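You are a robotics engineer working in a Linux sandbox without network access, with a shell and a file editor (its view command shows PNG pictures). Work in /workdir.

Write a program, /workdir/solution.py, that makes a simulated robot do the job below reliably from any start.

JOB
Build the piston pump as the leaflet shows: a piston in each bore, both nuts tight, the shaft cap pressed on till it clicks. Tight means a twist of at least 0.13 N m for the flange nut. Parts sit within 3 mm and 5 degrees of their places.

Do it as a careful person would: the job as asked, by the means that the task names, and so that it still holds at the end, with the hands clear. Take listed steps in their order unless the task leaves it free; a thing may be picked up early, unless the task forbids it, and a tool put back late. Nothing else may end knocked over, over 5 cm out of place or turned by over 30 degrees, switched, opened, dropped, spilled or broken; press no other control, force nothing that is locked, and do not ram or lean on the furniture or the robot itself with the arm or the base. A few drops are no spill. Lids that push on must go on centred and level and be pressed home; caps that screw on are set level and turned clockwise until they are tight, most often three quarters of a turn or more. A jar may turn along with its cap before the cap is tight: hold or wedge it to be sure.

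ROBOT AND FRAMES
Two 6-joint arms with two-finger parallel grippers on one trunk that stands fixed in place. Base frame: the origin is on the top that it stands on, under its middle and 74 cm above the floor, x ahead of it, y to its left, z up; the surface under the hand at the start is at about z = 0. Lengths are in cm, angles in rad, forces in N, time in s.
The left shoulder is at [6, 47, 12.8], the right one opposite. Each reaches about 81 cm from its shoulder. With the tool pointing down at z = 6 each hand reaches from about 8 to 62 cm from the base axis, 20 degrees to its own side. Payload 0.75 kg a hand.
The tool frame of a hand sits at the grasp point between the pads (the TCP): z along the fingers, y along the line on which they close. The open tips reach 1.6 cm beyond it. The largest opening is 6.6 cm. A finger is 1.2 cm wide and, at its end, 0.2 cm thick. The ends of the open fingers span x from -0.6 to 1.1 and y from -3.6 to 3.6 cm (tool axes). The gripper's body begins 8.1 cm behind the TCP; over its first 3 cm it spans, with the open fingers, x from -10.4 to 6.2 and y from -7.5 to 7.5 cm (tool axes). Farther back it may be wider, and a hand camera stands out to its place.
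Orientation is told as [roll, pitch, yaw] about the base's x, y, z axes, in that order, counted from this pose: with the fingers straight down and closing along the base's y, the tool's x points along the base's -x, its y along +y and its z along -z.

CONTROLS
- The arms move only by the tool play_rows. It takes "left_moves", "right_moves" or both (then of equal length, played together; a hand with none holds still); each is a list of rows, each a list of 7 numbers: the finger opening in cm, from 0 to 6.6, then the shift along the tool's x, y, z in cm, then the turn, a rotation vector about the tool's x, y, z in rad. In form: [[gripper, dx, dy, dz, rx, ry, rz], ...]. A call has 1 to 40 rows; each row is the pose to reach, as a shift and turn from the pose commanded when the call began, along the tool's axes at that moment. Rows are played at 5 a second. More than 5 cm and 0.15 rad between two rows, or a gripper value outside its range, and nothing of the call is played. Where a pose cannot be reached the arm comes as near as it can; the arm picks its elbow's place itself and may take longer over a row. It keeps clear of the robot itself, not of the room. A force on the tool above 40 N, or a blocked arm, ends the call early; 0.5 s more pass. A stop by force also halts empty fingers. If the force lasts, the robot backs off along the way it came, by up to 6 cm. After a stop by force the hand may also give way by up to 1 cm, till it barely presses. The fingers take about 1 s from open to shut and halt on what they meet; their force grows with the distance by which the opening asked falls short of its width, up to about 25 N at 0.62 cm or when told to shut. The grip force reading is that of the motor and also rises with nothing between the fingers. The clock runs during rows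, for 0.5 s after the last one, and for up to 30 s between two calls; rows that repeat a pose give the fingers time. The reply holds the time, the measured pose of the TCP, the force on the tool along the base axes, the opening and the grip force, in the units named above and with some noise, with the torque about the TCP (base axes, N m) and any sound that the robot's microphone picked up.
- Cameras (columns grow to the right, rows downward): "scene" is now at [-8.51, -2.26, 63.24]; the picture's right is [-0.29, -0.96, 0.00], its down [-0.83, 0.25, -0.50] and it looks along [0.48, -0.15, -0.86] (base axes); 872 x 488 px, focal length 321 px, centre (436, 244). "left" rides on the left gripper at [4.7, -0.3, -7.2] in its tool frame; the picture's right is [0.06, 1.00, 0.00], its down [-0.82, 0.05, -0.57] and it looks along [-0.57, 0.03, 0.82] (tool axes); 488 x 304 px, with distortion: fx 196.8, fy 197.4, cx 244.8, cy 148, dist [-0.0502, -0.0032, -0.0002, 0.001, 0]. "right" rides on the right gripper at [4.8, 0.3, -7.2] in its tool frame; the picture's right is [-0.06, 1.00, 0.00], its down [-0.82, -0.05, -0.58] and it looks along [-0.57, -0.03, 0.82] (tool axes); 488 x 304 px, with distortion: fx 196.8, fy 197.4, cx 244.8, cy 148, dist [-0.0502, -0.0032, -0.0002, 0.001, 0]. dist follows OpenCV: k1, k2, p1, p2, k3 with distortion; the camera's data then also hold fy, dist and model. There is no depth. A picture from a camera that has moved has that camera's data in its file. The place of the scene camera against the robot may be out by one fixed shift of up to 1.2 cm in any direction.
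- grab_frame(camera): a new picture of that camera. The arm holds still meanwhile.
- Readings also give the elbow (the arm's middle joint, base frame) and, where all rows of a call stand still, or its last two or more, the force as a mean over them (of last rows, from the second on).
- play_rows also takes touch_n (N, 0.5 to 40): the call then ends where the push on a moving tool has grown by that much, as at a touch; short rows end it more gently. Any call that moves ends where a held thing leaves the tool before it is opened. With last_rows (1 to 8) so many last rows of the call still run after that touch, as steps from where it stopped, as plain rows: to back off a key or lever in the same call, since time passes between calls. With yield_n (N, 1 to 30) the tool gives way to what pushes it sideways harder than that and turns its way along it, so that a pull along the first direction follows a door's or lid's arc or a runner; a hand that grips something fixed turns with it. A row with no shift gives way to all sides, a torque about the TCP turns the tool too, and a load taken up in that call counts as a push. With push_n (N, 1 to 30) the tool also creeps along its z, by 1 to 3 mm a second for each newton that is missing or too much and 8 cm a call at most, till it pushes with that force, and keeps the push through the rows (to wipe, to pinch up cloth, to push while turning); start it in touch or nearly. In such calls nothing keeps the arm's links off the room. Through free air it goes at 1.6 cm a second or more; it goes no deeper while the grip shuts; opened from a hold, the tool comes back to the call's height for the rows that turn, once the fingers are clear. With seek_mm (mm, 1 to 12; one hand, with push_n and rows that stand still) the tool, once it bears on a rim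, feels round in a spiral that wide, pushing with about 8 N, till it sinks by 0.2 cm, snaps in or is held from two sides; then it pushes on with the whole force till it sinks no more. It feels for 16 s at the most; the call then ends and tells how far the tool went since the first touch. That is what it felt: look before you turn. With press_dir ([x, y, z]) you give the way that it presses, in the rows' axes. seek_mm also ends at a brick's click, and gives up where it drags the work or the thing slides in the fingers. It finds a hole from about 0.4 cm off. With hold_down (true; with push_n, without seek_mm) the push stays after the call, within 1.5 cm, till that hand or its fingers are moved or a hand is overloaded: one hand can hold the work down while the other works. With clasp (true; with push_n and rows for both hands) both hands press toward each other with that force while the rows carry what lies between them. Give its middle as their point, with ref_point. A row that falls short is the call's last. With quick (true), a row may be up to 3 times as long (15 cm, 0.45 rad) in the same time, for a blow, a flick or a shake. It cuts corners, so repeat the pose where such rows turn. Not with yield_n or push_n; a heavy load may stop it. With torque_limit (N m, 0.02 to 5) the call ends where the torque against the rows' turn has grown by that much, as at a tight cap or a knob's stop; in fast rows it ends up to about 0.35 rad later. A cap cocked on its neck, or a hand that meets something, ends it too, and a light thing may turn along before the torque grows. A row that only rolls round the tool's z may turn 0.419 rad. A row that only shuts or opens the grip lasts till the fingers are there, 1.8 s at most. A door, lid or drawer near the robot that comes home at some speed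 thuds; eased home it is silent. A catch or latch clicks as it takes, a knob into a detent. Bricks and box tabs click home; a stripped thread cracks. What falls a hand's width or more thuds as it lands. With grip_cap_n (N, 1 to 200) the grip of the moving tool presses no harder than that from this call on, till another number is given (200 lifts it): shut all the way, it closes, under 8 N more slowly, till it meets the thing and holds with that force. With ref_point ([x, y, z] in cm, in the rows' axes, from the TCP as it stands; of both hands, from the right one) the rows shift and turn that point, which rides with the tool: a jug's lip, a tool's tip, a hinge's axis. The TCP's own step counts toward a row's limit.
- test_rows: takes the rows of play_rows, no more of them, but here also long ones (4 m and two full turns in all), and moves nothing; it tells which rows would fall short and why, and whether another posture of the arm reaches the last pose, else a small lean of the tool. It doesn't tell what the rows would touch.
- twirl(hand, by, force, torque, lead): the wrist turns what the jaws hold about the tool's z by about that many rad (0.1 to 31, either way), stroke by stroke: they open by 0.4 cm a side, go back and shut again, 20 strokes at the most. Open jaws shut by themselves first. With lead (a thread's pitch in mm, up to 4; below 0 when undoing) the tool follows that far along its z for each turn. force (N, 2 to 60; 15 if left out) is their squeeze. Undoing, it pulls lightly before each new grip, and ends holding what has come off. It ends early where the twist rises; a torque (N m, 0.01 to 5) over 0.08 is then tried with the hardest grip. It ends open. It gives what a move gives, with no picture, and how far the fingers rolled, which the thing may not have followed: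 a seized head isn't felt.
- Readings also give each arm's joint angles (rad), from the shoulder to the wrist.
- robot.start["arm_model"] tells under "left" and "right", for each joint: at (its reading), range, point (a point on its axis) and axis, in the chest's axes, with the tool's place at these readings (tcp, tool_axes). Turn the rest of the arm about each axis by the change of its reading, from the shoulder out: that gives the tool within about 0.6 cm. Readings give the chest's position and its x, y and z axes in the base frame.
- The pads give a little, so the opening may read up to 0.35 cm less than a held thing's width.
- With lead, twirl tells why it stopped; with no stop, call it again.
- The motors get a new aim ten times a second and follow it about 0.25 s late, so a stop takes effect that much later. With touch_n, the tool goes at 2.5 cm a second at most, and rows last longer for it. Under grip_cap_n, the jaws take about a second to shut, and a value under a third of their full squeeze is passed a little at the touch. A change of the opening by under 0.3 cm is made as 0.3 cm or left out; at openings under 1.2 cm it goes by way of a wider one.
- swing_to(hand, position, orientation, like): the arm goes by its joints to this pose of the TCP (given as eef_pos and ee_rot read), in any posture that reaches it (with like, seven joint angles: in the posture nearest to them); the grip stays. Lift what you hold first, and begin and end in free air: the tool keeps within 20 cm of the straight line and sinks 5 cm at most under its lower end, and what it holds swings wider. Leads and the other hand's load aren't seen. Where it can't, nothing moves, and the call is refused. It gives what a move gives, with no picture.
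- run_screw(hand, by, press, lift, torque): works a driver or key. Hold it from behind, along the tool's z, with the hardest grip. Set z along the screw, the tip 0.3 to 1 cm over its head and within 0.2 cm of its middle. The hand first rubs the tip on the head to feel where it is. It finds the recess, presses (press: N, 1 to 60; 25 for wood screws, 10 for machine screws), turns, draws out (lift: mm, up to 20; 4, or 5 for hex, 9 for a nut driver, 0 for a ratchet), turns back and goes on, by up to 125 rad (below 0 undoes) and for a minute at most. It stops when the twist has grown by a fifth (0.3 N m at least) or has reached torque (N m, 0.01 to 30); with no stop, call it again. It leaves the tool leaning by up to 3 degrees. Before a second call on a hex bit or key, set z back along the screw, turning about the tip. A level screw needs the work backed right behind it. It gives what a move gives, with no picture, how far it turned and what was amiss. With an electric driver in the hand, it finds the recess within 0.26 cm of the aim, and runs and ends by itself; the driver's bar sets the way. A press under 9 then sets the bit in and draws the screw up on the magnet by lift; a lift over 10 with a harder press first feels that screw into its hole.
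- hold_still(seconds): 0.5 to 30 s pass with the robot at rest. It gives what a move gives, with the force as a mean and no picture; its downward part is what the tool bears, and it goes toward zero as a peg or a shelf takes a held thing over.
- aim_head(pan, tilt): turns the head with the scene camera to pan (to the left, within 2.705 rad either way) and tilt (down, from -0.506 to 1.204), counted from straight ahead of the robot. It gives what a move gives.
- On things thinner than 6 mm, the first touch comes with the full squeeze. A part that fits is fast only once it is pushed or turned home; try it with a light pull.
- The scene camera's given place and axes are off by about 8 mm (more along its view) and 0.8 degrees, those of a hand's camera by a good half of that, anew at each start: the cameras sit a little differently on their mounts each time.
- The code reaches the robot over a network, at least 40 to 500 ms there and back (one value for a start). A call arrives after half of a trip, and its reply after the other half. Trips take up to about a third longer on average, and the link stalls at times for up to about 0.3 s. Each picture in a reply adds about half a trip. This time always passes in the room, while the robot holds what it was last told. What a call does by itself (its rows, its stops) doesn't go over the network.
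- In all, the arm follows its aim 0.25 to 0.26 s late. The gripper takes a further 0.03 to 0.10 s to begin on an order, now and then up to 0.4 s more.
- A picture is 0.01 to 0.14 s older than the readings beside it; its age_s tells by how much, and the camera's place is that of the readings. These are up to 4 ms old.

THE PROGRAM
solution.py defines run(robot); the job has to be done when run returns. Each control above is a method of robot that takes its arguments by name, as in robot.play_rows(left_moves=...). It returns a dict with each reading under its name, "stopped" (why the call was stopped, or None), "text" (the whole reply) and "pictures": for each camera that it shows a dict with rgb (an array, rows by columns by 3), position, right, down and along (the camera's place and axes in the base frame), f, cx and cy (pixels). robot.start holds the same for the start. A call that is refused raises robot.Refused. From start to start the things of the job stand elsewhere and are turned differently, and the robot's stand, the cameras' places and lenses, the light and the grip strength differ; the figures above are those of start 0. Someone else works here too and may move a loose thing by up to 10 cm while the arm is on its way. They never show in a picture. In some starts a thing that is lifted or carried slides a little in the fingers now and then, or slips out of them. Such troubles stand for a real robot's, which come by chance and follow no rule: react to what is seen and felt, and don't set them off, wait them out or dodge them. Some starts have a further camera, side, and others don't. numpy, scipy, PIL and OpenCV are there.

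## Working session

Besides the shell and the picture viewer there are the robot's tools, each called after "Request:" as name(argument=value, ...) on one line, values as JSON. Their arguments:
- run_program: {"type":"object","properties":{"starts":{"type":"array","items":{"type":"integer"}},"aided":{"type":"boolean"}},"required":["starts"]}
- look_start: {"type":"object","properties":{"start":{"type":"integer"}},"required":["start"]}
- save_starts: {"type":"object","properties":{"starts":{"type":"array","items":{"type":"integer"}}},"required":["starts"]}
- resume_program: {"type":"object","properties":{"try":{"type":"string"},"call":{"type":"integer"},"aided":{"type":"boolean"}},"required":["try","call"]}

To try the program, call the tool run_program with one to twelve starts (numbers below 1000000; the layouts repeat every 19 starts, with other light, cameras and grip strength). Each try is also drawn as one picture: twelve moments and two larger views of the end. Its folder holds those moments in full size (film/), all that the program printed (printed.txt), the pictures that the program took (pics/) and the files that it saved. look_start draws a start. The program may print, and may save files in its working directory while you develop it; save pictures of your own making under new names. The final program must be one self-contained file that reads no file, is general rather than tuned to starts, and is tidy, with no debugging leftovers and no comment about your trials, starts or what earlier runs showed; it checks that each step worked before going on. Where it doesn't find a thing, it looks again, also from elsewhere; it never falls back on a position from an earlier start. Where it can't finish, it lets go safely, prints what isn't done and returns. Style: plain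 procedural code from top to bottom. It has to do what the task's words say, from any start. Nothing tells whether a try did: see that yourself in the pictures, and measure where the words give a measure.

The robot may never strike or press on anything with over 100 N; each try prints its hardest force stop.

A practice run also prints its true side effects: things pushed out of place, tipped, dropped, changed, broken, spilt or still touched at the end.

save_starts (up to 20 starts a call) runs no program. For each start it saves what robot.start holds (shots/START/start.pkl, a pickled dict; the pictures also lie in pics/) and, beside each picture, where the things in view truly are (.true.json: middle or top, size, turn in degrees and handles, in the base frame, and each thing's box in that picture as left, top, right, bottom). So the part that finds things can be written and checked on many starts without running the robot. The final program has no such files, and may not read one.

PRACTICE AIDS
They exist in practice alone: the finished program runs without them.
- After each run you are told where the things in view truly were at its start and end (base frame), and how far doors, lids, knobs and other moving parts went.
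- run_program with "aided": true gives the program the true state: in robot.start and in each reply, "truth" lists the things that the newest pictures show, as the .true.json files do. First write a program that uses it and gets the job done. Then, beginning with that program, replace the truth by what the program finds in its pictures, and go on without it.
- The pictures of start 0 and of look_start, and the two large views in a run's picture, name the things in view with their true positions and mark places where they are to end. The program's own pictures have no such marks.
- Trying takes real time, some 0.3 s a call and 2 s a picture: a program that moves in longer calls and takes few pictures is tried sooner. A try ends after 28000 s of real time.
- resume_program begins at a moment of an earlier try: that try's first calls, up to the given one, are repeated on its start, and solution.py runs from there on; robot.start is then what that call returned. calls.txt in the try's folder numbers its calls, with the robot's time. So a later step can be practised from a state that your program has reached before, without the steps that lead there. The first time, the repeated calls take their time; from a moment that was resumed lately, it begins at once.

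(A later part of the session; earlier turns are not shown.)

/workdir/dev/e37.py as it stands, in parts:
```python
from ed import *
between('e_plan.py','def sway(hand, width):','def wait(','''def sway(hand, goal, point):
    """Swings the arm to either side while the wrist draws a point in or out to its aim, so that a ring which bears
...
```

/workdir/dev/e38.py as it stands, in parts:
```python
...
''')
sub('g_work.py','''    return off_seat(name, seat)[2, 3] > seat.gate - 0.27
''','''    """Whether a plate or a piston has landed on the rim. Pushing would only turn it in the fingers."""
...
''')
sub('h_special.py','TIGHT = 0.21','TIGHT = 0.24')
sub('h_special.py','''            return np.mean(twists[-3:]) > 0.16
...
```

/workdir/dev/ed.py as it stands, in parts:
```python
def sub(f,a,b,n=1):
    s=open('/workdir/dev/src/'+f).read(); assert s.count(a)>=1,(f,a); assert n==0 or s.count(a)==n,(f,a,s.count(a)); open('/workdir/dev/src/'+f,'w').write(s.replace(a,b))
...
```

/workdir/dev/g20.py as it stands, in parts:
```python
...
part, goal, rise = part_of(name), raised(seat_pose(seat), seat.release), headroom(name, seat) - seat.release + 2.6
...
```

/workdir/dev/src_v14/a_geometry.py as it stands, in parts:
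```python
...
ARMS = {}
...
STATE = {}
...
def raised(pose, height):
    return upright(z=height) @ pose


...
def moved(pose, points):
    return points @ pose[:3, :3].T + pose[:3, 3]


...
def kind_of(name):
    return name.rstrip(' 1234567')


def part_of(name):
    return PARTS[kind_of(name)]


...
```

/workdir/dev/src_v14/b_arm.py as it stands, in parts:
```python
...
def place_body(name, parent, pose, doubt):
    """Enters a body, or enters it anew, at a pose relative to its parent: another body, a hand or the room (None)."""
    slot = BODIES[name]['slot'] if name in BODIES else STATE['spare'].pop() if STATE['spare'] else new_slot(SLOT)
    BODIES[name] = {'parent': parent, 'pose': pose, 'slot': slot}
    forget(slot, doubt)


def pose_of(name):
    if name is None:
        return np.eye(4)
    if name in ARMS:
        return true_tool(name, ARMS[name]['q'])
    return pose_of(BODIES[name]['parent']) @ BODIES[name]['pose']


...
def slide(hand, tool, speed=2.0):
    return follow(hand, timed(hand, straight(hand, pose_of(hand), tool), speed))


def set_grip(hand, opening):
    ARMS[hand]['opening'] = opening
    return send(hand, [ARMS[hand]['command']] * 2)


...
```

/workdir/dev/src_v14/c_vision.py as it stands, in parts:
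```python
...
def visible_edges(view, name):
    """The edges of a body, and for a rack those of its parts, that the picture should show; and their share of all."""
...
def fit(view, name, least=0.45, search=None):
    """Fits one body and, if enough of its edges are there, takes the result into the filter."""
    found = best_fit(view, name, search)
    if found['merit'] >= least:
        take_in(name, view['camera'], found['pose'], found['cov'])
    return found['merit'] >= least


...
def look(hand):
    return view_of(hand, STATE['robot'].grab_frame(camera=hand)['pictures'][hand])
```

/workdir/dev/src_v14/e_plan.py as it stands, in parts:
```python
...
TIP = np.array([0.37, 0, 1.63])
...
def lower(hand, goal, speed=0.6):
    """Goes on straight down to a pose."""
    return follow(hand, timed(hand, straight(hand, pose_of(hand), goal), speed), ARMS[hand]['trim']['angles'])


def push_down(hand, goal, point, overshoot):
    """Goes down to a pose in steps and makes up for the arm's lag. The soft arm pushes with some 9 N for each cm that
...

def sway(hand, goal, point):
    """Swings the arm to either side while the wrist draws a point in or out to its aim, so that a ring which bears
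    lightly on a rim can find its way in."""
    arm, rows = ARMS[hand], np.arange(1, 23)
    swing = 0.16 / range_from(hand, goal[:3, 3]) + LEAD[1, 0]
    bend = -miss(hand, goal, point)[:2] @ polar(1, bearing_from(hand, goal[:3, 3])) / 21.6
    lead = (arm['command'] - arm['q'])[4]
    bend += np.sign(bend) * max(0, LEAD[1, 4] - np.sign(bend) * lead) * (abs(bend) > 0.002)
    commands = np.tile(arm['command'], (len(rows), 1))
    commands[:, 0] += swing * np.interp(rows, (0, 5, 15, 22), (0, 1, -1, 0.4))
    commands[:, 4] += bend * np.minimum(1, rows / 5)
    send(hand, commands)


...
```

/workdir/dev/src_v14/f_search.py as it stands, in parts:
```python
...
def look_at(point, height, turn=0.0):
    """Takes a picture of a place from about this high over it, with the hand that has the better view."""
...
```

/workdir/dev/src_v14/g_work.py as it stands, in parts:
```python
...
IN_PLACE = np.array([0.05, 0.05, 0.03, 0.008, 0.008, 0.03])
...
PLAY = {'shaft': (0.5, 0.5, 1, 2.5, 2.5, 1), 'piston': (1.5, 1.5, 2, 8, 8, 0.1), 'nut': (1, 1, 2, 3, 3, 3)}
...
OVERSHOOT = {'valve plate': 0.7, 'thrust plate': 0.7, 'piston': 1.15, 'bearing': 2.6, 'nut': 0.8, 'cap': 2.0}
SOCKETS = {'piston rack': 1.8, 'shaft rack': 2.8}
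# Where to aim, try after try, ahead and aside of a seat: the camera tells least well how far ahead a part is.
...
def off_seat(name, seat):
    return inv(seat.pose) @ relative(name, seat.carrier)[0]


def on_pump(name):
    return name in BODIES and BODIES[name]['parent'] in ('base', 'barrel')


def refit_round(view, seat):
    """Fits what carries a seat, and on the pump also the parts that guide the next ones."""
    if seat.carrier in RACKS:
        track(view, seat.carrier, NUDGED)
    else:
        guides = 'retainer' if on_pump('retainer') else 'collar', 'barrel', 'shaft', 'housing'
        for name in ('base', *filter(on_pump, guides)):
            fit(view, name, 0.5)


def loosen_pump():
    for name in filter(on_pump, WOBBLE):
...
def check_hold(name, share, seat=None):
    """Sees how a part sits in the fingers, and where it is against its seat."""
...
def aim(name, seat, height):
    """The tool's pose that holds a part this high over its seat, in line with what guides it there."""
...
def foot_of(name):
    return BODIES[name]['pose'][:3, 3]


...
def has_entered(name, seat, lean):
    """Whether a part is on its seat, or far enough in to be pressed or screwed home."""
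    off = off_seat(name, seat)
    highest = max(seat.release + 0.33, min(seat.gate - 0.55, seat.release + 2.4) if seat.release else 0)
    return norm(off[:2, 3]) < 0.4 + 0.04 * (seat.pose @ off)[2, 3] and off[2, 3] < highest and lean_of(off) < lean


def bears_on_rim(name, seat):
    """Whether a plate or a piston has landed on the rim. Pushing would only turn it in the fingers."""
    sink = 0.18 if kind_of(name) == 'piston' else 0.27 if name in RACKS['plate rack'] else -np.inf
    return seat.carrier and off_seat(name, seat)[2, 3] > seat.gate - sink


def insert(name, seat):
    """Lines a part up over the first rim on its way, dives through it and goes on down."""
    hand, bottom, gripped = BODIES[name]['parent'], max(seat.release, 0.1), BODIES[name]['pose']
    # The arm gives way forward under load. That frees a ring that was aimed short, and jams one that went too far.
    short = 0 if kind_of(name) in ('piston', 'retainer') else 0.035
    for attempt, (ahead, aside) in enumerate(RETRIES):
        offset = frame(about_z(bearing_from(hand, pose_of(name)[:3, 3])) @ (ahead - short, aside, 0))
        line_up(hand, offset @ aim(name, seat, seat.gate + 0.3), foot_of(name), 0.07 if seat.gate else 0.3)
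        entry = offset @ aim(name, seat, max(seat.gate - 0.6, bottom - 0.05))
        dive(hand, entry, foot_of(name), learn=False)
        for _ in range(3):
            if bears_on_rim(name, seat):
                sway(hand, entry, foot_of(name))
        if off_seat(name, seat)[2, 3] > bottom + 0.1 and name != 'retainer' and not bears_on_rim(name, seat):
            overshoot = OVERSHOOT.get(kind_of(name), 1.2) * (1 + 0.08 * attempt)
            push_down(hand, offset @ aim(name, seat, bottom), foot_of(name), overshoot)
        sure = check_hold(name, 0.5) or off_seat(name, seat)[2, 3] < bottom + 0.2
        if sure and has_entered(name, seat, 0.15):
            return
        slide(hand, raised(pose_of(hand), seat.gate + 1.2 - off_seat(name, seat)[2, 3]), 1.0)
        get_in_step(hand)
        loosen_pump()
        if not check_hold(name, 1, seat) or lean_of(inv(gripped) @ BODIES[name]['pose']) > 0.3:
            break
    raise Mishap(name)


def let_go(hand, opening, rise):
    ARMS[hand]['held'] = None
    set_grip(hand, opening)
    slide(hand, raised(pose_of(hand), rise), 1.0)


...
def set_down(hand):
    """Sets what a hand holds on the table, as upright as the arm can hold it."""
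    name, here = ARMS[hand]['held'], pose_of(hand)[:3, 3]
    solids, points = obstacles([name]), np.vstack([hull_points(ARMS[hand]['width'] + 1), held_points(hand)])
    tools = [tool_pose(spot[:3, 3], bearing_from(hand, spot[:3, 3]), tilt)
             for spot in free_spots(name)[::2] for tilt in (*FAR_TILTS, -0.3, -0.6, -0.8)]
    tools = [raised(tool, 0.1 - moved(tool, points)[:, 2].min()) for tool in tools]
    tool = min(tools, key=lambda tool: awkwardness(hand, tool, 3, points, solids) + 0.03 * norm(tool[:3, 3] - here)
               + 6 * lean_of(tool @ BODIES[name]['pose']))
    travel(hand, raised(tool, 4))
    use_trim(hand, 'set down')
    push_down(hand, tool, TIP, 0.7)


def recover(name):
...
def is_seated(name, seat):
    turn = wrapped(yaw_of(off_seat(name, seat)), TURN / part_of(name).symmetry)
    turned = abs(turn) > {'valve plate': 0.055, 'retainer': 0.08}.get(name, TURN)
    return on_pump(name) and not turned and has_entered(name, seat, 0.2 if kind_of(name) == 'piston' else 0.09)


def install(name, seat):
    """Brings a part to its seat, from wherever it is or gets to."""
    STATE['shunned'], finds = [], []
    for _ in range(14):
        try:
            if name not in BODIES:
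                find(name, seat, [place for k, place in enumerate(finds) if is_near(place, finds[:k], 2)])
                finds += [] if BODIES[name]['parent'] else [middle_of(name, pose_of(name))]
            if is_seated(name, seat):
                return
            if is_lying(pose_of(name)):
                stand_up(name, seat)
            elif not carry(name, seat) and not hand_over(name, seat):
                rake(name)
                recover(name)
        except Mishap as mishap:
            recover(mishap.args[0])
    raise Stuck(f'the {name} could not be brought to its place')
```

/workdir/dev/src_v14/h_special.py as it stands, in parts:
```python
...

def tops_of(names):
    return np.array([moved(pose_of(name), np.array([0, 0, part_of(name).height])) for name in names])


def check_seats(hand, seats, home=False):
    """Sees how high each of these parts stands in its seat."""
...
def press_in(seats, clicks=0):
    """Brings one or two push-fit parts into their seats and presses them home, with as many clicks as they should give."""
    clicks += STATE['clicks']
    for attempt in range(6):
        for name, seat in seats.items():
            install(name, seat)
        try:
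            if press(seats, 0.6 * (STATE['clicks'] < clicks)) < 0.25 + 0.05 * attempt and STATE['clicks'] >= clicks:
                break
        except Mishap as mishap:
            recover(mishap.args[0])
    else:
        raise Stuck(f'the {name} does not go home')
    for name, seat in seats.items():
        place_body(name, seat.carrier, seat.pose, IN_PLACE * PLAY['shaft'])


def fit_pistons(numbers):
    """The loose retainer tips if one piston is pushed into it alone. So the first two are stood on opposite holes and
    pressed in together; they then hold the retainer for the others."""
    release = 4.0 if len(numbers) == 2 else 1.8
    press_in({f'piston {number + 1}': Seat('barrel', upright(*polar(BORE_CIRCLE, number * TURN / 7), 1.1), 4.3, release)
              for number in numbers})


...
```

View /tmp/v97.png

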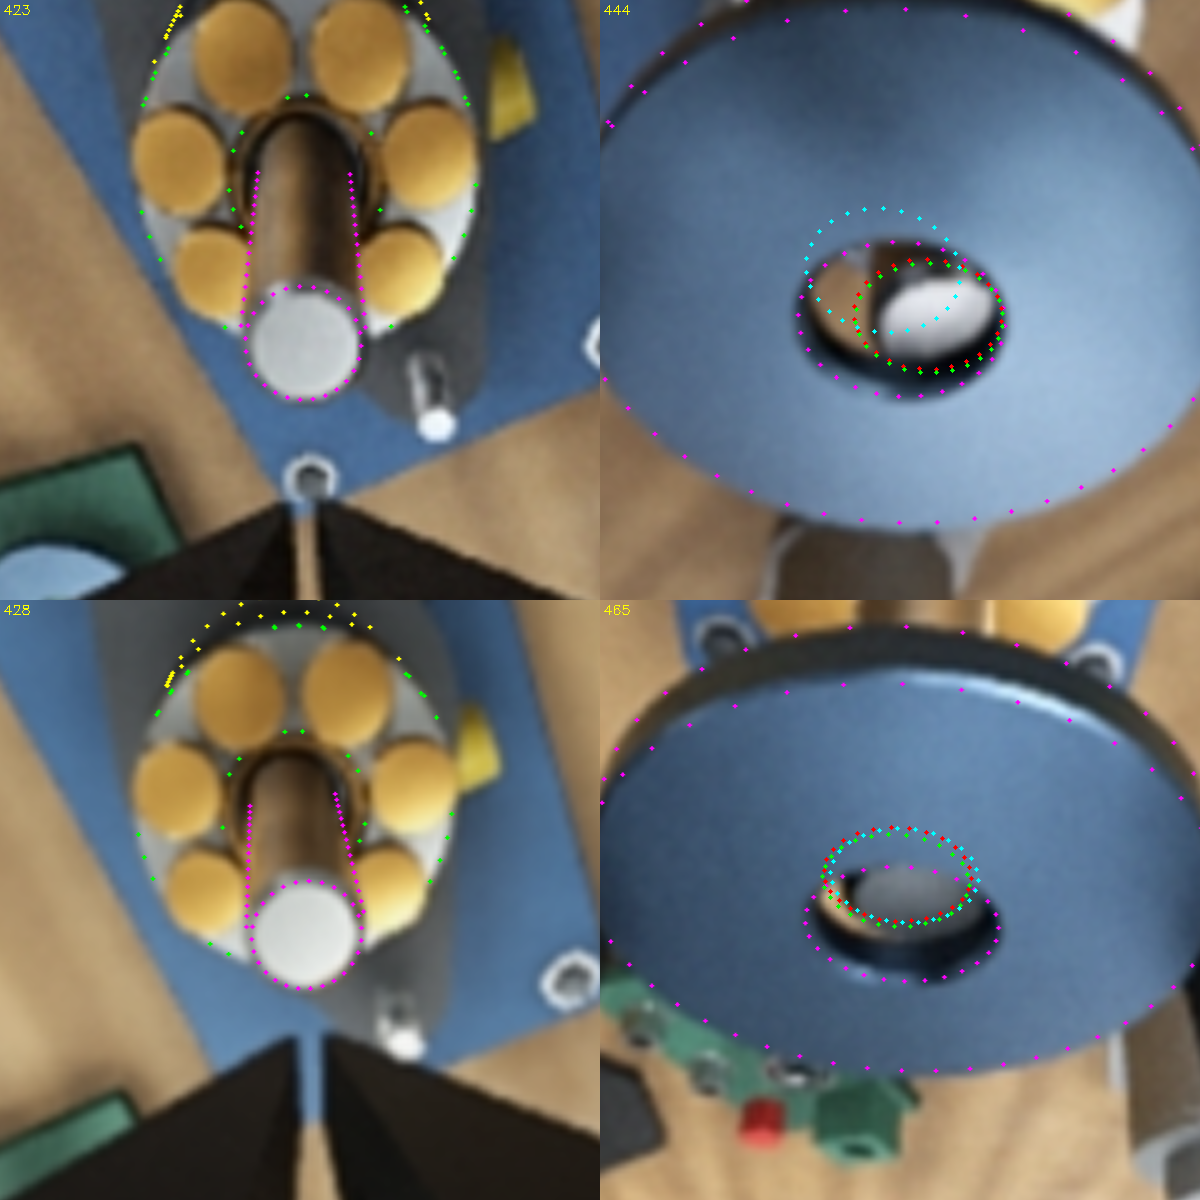

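```bash
cd /workdir/dev && cat > e41.py <<'E'
from ed import *
sub('g_work.py','''        for name in ('base', *filter(on_pump, guides)):
            fit(view, name, 0.5)
''','''        for name in ('base', *filter(on_pump, guides)):
            # Without its tip, the shaft's flanks say next to nothing about how it leans.
            if name != 'shaft' or visible_edges(view, name)[0][:, 2].max(initial=0) > 10.7:
                fit(view, name, 0.5)
''')
sub('g_work.py','''SOCKETS = {''','''# How far a part may be left to slide down its guide by itself.
DROPS = {'thrust plate': 0.5}
SOCKETS = {''')
sub('g_work.py','''        if off_seat(name, seat)[2, 3] > bottom + 0.1 and name != 'retainer' and not bears_on_rim(name, seat):
            overshoot = OVERSHOOT.get(kind_of(name), 1.2) * (1 + 0.08 * attempt)
            push_down(hand, offset @ aim(name, seat, bottom), foot_of(name), overshoot)
        sure = check_hold(name, 0.5) or off_seat(name, seat)[2, 3] < bottom + 0.2
        if sure and has_entered(name, seat, 0.15):
            return
''','''        if off_seat(name, seat)[2, 3] > bottom + 0.1 and name != 'retainer' and not bears_on_rim(name, seat):
            overshoot = OVERSHOOT.get(kind_of(name), 1.2) * (1 + 0.08 * attempt)
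            push_down(hand, offset @ aim(name, seat, bottom), foot_of(name), overshoot)
            ease(hand)
        sure = check_hold(name, 0.5) or off_seat(name, seat)[2, 3] < bottom + 0.2
        if sure and has_entered(name, seat._replace(pose=raised(seat.pose, DROPS.get(name, 0))), 0.15):
            return
''')
sub('g_work.py','''    ARMS[hand]['held'] = None
    set_grip(hand, opening)
    slide(hand, raised(pose_of(hand), rise), 1.0)
''','''    ARMS[hand]['held'], height = None, pose_of(hand)[2, 3]
    set_grip(hand, opening)
    slide(hand, raised(pose_of(hand), rise + max(0, height - pose_of(hand)[2, 3])), 1.0)
''')
sub('g_work.py','''    push_down(hand, tool, TIP, 0.7)
''','''    push_down(hand, tool, TIP, 0.7)
    ease(hand)
''')
sub('e_plan.py','''def sway(hand, goal, point):''','''def ease(hand):
    """Takes the push off a part. Otherwise the hand would spring down as it opens."""
    lower(hand, raised(pose_of(hand), -0.08))


def sway(hand, goal, point):''')
sub('h_special.py','''    release = 4.0 if len(numbers) == 2 else 1.8
''','''    release = 4.0 if len(numbers) == 2 else 2.1
''')
sub('h_special.py','''        place_body(name, seat.carrier, seat.pose, IN_PLACE * PLAY['shaft'])
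''','''        place_body(name, seat.carrier, seat.pose, IN_PLACE * PLAY['shaft'])
    if 'shaft' in seats:
        fit(look(STATE['busy']), 'shaft')
''')
sub('g_work.py','''            if is_seated(name, seat):
                return
            if is_lying''','''            if is_seated(name, seat):
                return
            if STATE['shunned'] and on_pump('shaft') and seat.carrier == 'barrel':
                refit_round(look_at(tops_of(['shaft'])[0], 6), seat)
            if is_lying''')
sub('h_special.py','''def tops_of(names):
    return np.array([moved(pose_of(name), np.array([0, 0, part_of(name).height])) for name in names])


''','')
sub('g_work.py','''def on_pump(name):''','''def tops_of(names):
    return np.array([moved(pose_of(name), np.array([0, 0, part_of(name).height])) for name in names])


def on_pump(name):''')
E
PYTHONPATH=. python3 e41.py && python3 und.py; cat mk.sh pw.py; cat r12.py; ls *.py | tr '\n' ' '; cat harness.py 2>/dev/null | head -150
```

```text
unused ['run', 'fit_pistons']
long []
#!/bin/bash
cd /workdir/dev; cat src/*.py harness.py "$@" > ../solution.py; python3 -m py_compile ../solution.py
def main(robot):
    whole(robot)
def main(robot):
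    restore(robot,BLOB); recover('piston 7'); steps(8,10); clear_hands()
crop.py d1.py d10.py d2.py d3.py d4.py d5.py d6.py d7.py d8.py d9.py dl.py e1.py e10.py e11.py e12.py e13.py e14.py e15.py e16.py e17.py e18.py e19.py e2.py e20.py e21.py e22.py e23.py e24.py e25.py e26.py e27.py e28.py e29.py e3.py e30.py e31.py e32.py e33.py e34.py e35.py e36.py e37.py e38.py e39.py e40.py e41.py ed.py f1.py f2.py g1.py g2.py g20.py g21.py g22.py g3.py g4.py g5.py g6.py g7.py g8.py g9.py h1.py h2.py harness.py holds.py ins.py k1.py k2.py k3.py k4.py k5.py kin.py lib.py mc.py mont.py o1.py o2.py o3.py o4.py o5.py o6.py o7.py off.py p1.py p10.py p11.py p12.py p13.py p14.py p15.py p16.py p17.py p18.py p19.py p2.py p20.py p21.py p22.py p23.py p3.py p4.py p5.py p6.py p7.py p8.py p9.py pd.py pw.py q1.py q2.py q3.py q4.py q5.py q6.py r1.py r10.py r11.py r12.py r2.py r3.py r4.py r5.py r6.py r7.py r8.py r9.py redo.py redo_r.py replay.py res.py rot.py s1.py s2.py s3.py s4.py stat2.py stat3.py t1.py t10.py t11.py t2.py t20.py t3.py t4.py t5.py t6.py u1.py und.py v1.py v2.py v3.py v4.py v5.py x1.py x2.py x3.py x4.py xlib.py 

# ---- dev harness
import pickle as _pk, time as _time, traceback as _tb, types as _ty
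np.set_printoptions(precision=2,suppress=True,linewidth=220)
_LOG=[]; _OFFSET=[0]; _OUT=[]; _V=[1]; _VIEW=[]; _CK={}; _EV=[]
def _N(): return len(_LOG)-1+_OFFSET[0]
def _p(*a): _OUT.append(' '.join(str(x) for x in a))
def _ev(*a): _p('!!',*a); _EV.append('%d '%_N()+' '.join(str(x) for x in a))
def _wrap(robot):
    w=_ty.SimpleNamespace(start=robot.start,Refused=robot.Refused); _LOG.append(('start',{},robot.start))
    def mk(n):
        def f(**kw):
            _flush()
            try: r=getattr(robot,n)(**kw)
            except robot.Refused as e:
                _LOG.append((n,kw,str(e))); _ev('REFUSED',n,e); raise
            _LOG.append((n,kw,r)); STATE['reply']=r if 't' in r else STATE.get('reply')
            if r.get('stopped'): (_p if 'torque' in r['stopped'] else _ev)('STOPPED',_N(),r['stopped'][:90])
            for l in r.get('text','').split('\n'):
                if n!='test_rows' and any(k in l for k in ('ound','heard','short','could not','click')): _ev('TEXT',l[:100])
            return r
        return f
    for n in('play_rows','test_rows','grab_frame','twirl','swing_to','hold_still','aim_head'): setattr(w,n,mk(n))
    return w
def _dump(): return _pk.dumps((ARMS,BODIES,{k:v for k,v in STATE.items() if k not in('robot','views','reply')}))
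def _t(): return (STATE.get('reply') or {}).get('t')
def ck(tag):
    _CK[tag]=(_N(),_dump()); _p('== checkpoint',tag,'call',_N(),'t',_t(),'cpu %.0f'%_time.process_time())
def restore(robot,blob):
    a,b,s=_pk.loads(blob); ARMS.update(a); BODIES.update(b); STATE.update(s); STATE['robot']=robot
    for k,v in dict(clicks=0,leads=[],aimed=None,shunned=[],last_seen={},stock={n for n in BODIES if BODIES[n]['parent'] in RACKS}).items(): STATE.setdefault(k,v)
    for h,a in ARMS.items():
        a.setdefault('in step',True)
        q=joints_for(h,read_tool(robot.start,h))
        if np.abs(q-a['q']).max()>0.012: _ev('DESYNC',h,q-a['q']); a['command']=a['command']+q-a['q']; a['q']=q; a['in step']=False
def _step(k,label,action):
    def w(*args):
        _p('STEP',k,label); STATE['label']=label
        try: action(*args)
        except Exception as e: _ev('FAIL',label,repr(e),[(f.name,f.lineno) for f in _tb.extract_tb(e.__traceback__) if f.name[0]!='_' and f.name not in('f','run','main','w')][-5:]); ck('fail'); raise
        ck('s%d'%k)
    return w
STEPS[:]=[(s[0],_step(k,s[0],s[1]),*s[2:]) for k,s in enumerate(STEPS)]
def steps(first=0,last=99):
    for label,action,*args in STEPS[first:last+1]: action(*args)
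whole=run
def run(robot):
    try: main(_wrap(robot)); _ev('END OK')
    except Exception as e: _ev('EXC',STATE.get('label'),repr(e),[(f.name,f.lineno) for f in _tb.extract_tb(e.__traceback__) if f.name[0]!='_' and f.name not in('f','run','main','w')][-5:])
    finally:
        _flush(); ck('end'); _pk.dump(_LOG,open('log.pkl','wb')); _pk.dump(_CK,open('ck.pkl','wb')); open('trace.txt','w').write('\n'.join(_OUT)+'\n')
        print('\n'.join(e[:230] for e in _EV[-7:]))
def _debug():
    g=globals()
    def hook(name,after=None,before=None):
        fn=g[name]
        def w(*a,**k):
            pre=before(*a,**k) if before else None
            r=fn(*a,**k)
            if after: after(r,pre,*a,**k)
            return r
        g[name]=w
    def rad(hand,goal,pt): return (about_z(bearing_from(hand,goal[:3,3])).T@-miss(hand,goal,pt)*10).round(1)
    def bf(f,p0,view,name,search=None):
        if 'pose' in f: _p('    fit %-12s %.2f/%.2f'%(name,f['merit'],f['share']),twist(inv(p0)@f['pose']))
        if _VIEW and _VIEW[0] is view: _VIEW[2].append(name)
    hook('best_fit',bf,lambda view,name,search=None:relative(name,view['camera'])[0])
    hook('dive',lambda r,_,hand,goal,pt,*a,**k:_p('    dive',_N(),rad(hand,goal,pt),'rot',(twist(goal@inv(pose_of(hand)))[3:]*1e3).round(0),'n',ARMS[hand]['trim']['dives'],'trim',(ARMS[hand]['trim']['angles']*1e3).round(0)))
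    def lk(v,_,hand): _VIEW[:]=[v,_N(),[]]; _p('  look',_N(),hand)
    hook('look',lk)
    hook('set_grip',lambda r,_,hand,o:_p('  grip',_N(),o,'-> width',r[hand+'_width'],'force',r[hand+'_grasp_force']))
    hook('travel',lambda r,_,hand,tool:_p('  travel',_N(),hand,tool[:3,3],'miss',miss(hand,tool,TIP),'t',_t()))
    hook('lower',lambda r,_,hand,goal,s=0:_p('    lower',_N(),pose_of(hand)[:3,3],'lag',rad(hand,goal,TIP),r[hand+'_force']))
    hook('push_down',lambda r,_,hand,goal,pt,o:_p('  pushed',_N(),'left %.2f'%r,rad(hand,goal,pt)))
    hook('take',None,lambda name,hand,grip:_p('TAKE',name,hand,'tilt %.2f'%np.arccos(-grip[2,2]),pose_of(name)[:3,3]))
    hook('put',lambda r,_,name,seat:_p('  rests',name,twist(off_seat(name,seat))),lambda name,seat:_p('PUT',name,seat.carrier,twist(seat.pose)))
    hook('check_hold',lambda r,_,name,*a:_p('  hold',r,twist(POINTING_DOWN@BODIES[name]['pose'])))
    hook('retainer_tilt',lambda r,_,name:_p('    tilt %.3f'%r))
    hook('press',lambda r,_,*a:_p('  pressed',r),lambda seats,b:_p('PRESS',list(seats)))
    hook('find_on_seat',lambda r,_,view,name,seat,*a:_p('  onseat',name,r,twist(off_seat(name,seat)) if r else ''))
    hook('evidence',lambda r,_,view:_p('    fit ev %.0f'%r))
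    hook('look_at',None,lambda point,height,turn=0:_p('  LOOK AT',point,height,turn))
    hook('slide',lambda r,_,hand,goal,s=0:_p('    slide',_N(),pose_of(hand)[:3,3]))
    hook('check_nut',lambda r,_,hand,name:_p('  nut',twist(BODIES[name]['pose'])))
    hook('recover',None,lambda name:(_ev('MISHAP',name,[f.name for f in _tb.extract_tb(__import__('sys').exc_info()[2]) if f.name not in('w','f')][-3:],pose_of(name)[:3,3] if name in BODIES else ''),ck('mishap%d'%_N())))
    hook('look_round',lambda *a:(_p('  SURVEY',[(n,twist(pose_of(n))[[0,1,5]]) for n in (*LANDMARKS,'leaflet') if n in BODIES]),ck('survey')))
    hook('lose',None,lambda name:_p('    fit LOSE',name))
    hook('find',lambda r,_,name,*a:_ev('FOUND',name,BODIES[name]['parent'],twist(pose_of(name))))
    hook('hand_over',None,lambda name,seat:_p('HAND OVER',name))
    hook('tighten',lambda r,_,*a:_p('  TIGHT',r))
    def sd(r,_,hand,cmds,openings=(),**o):
        import sys
        if sys._getframe(2).f_code.co_name in('run_nut','is_tight'): _p('    S',_N(),pose_of(hand)[:3,3],'q6 %.3f'%ARMS[hand]['q'][5],((ARMS[hand]['command']-ARMS[hand]['q'])*1000).round().astype(int),r[hand+'_wrist_torque'][2],r[hand+'_force'],r[hand+'_width'],r['t'])
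    hook('send',sd)
def _flush():
    if _V and _VIEW:
        view,n,names=_VIEW; _VIEW.clear(); S=2
        im=cv2.resize(np.clip(view['image'],0,255).astype(np.uint8),None,fx=S,fy=S,interpolation=cv2.INTER_CUBIC)[...,::-1].copy()
        col=((255,0,255),(0,255,255),(0,255,0),(0,0,255),(255,255,0))
        for k,nm in enumerate(dict.fromkeys(names)):
            if nm not in BODIES: continue
            e,_=visible_edges(view,nm)
            for u in project(view,moved(inv(pose_of(view['camera']))@pose_of(nm),e[:,:3])): cv2.circle(im,tuple(np.round(((u+.5)*S-.5)*16).astype(int).tolist()),12,col[k%5],-1,cv2.LINE_AA,4)
        cv2.imwrite('o%03d.jpg'%n,im,[1,88])
_debug()
```

```bash
cd /workdir/dev && ./mk.sh pw.py && cp -r src src_v15
```

```text
(no output)
```

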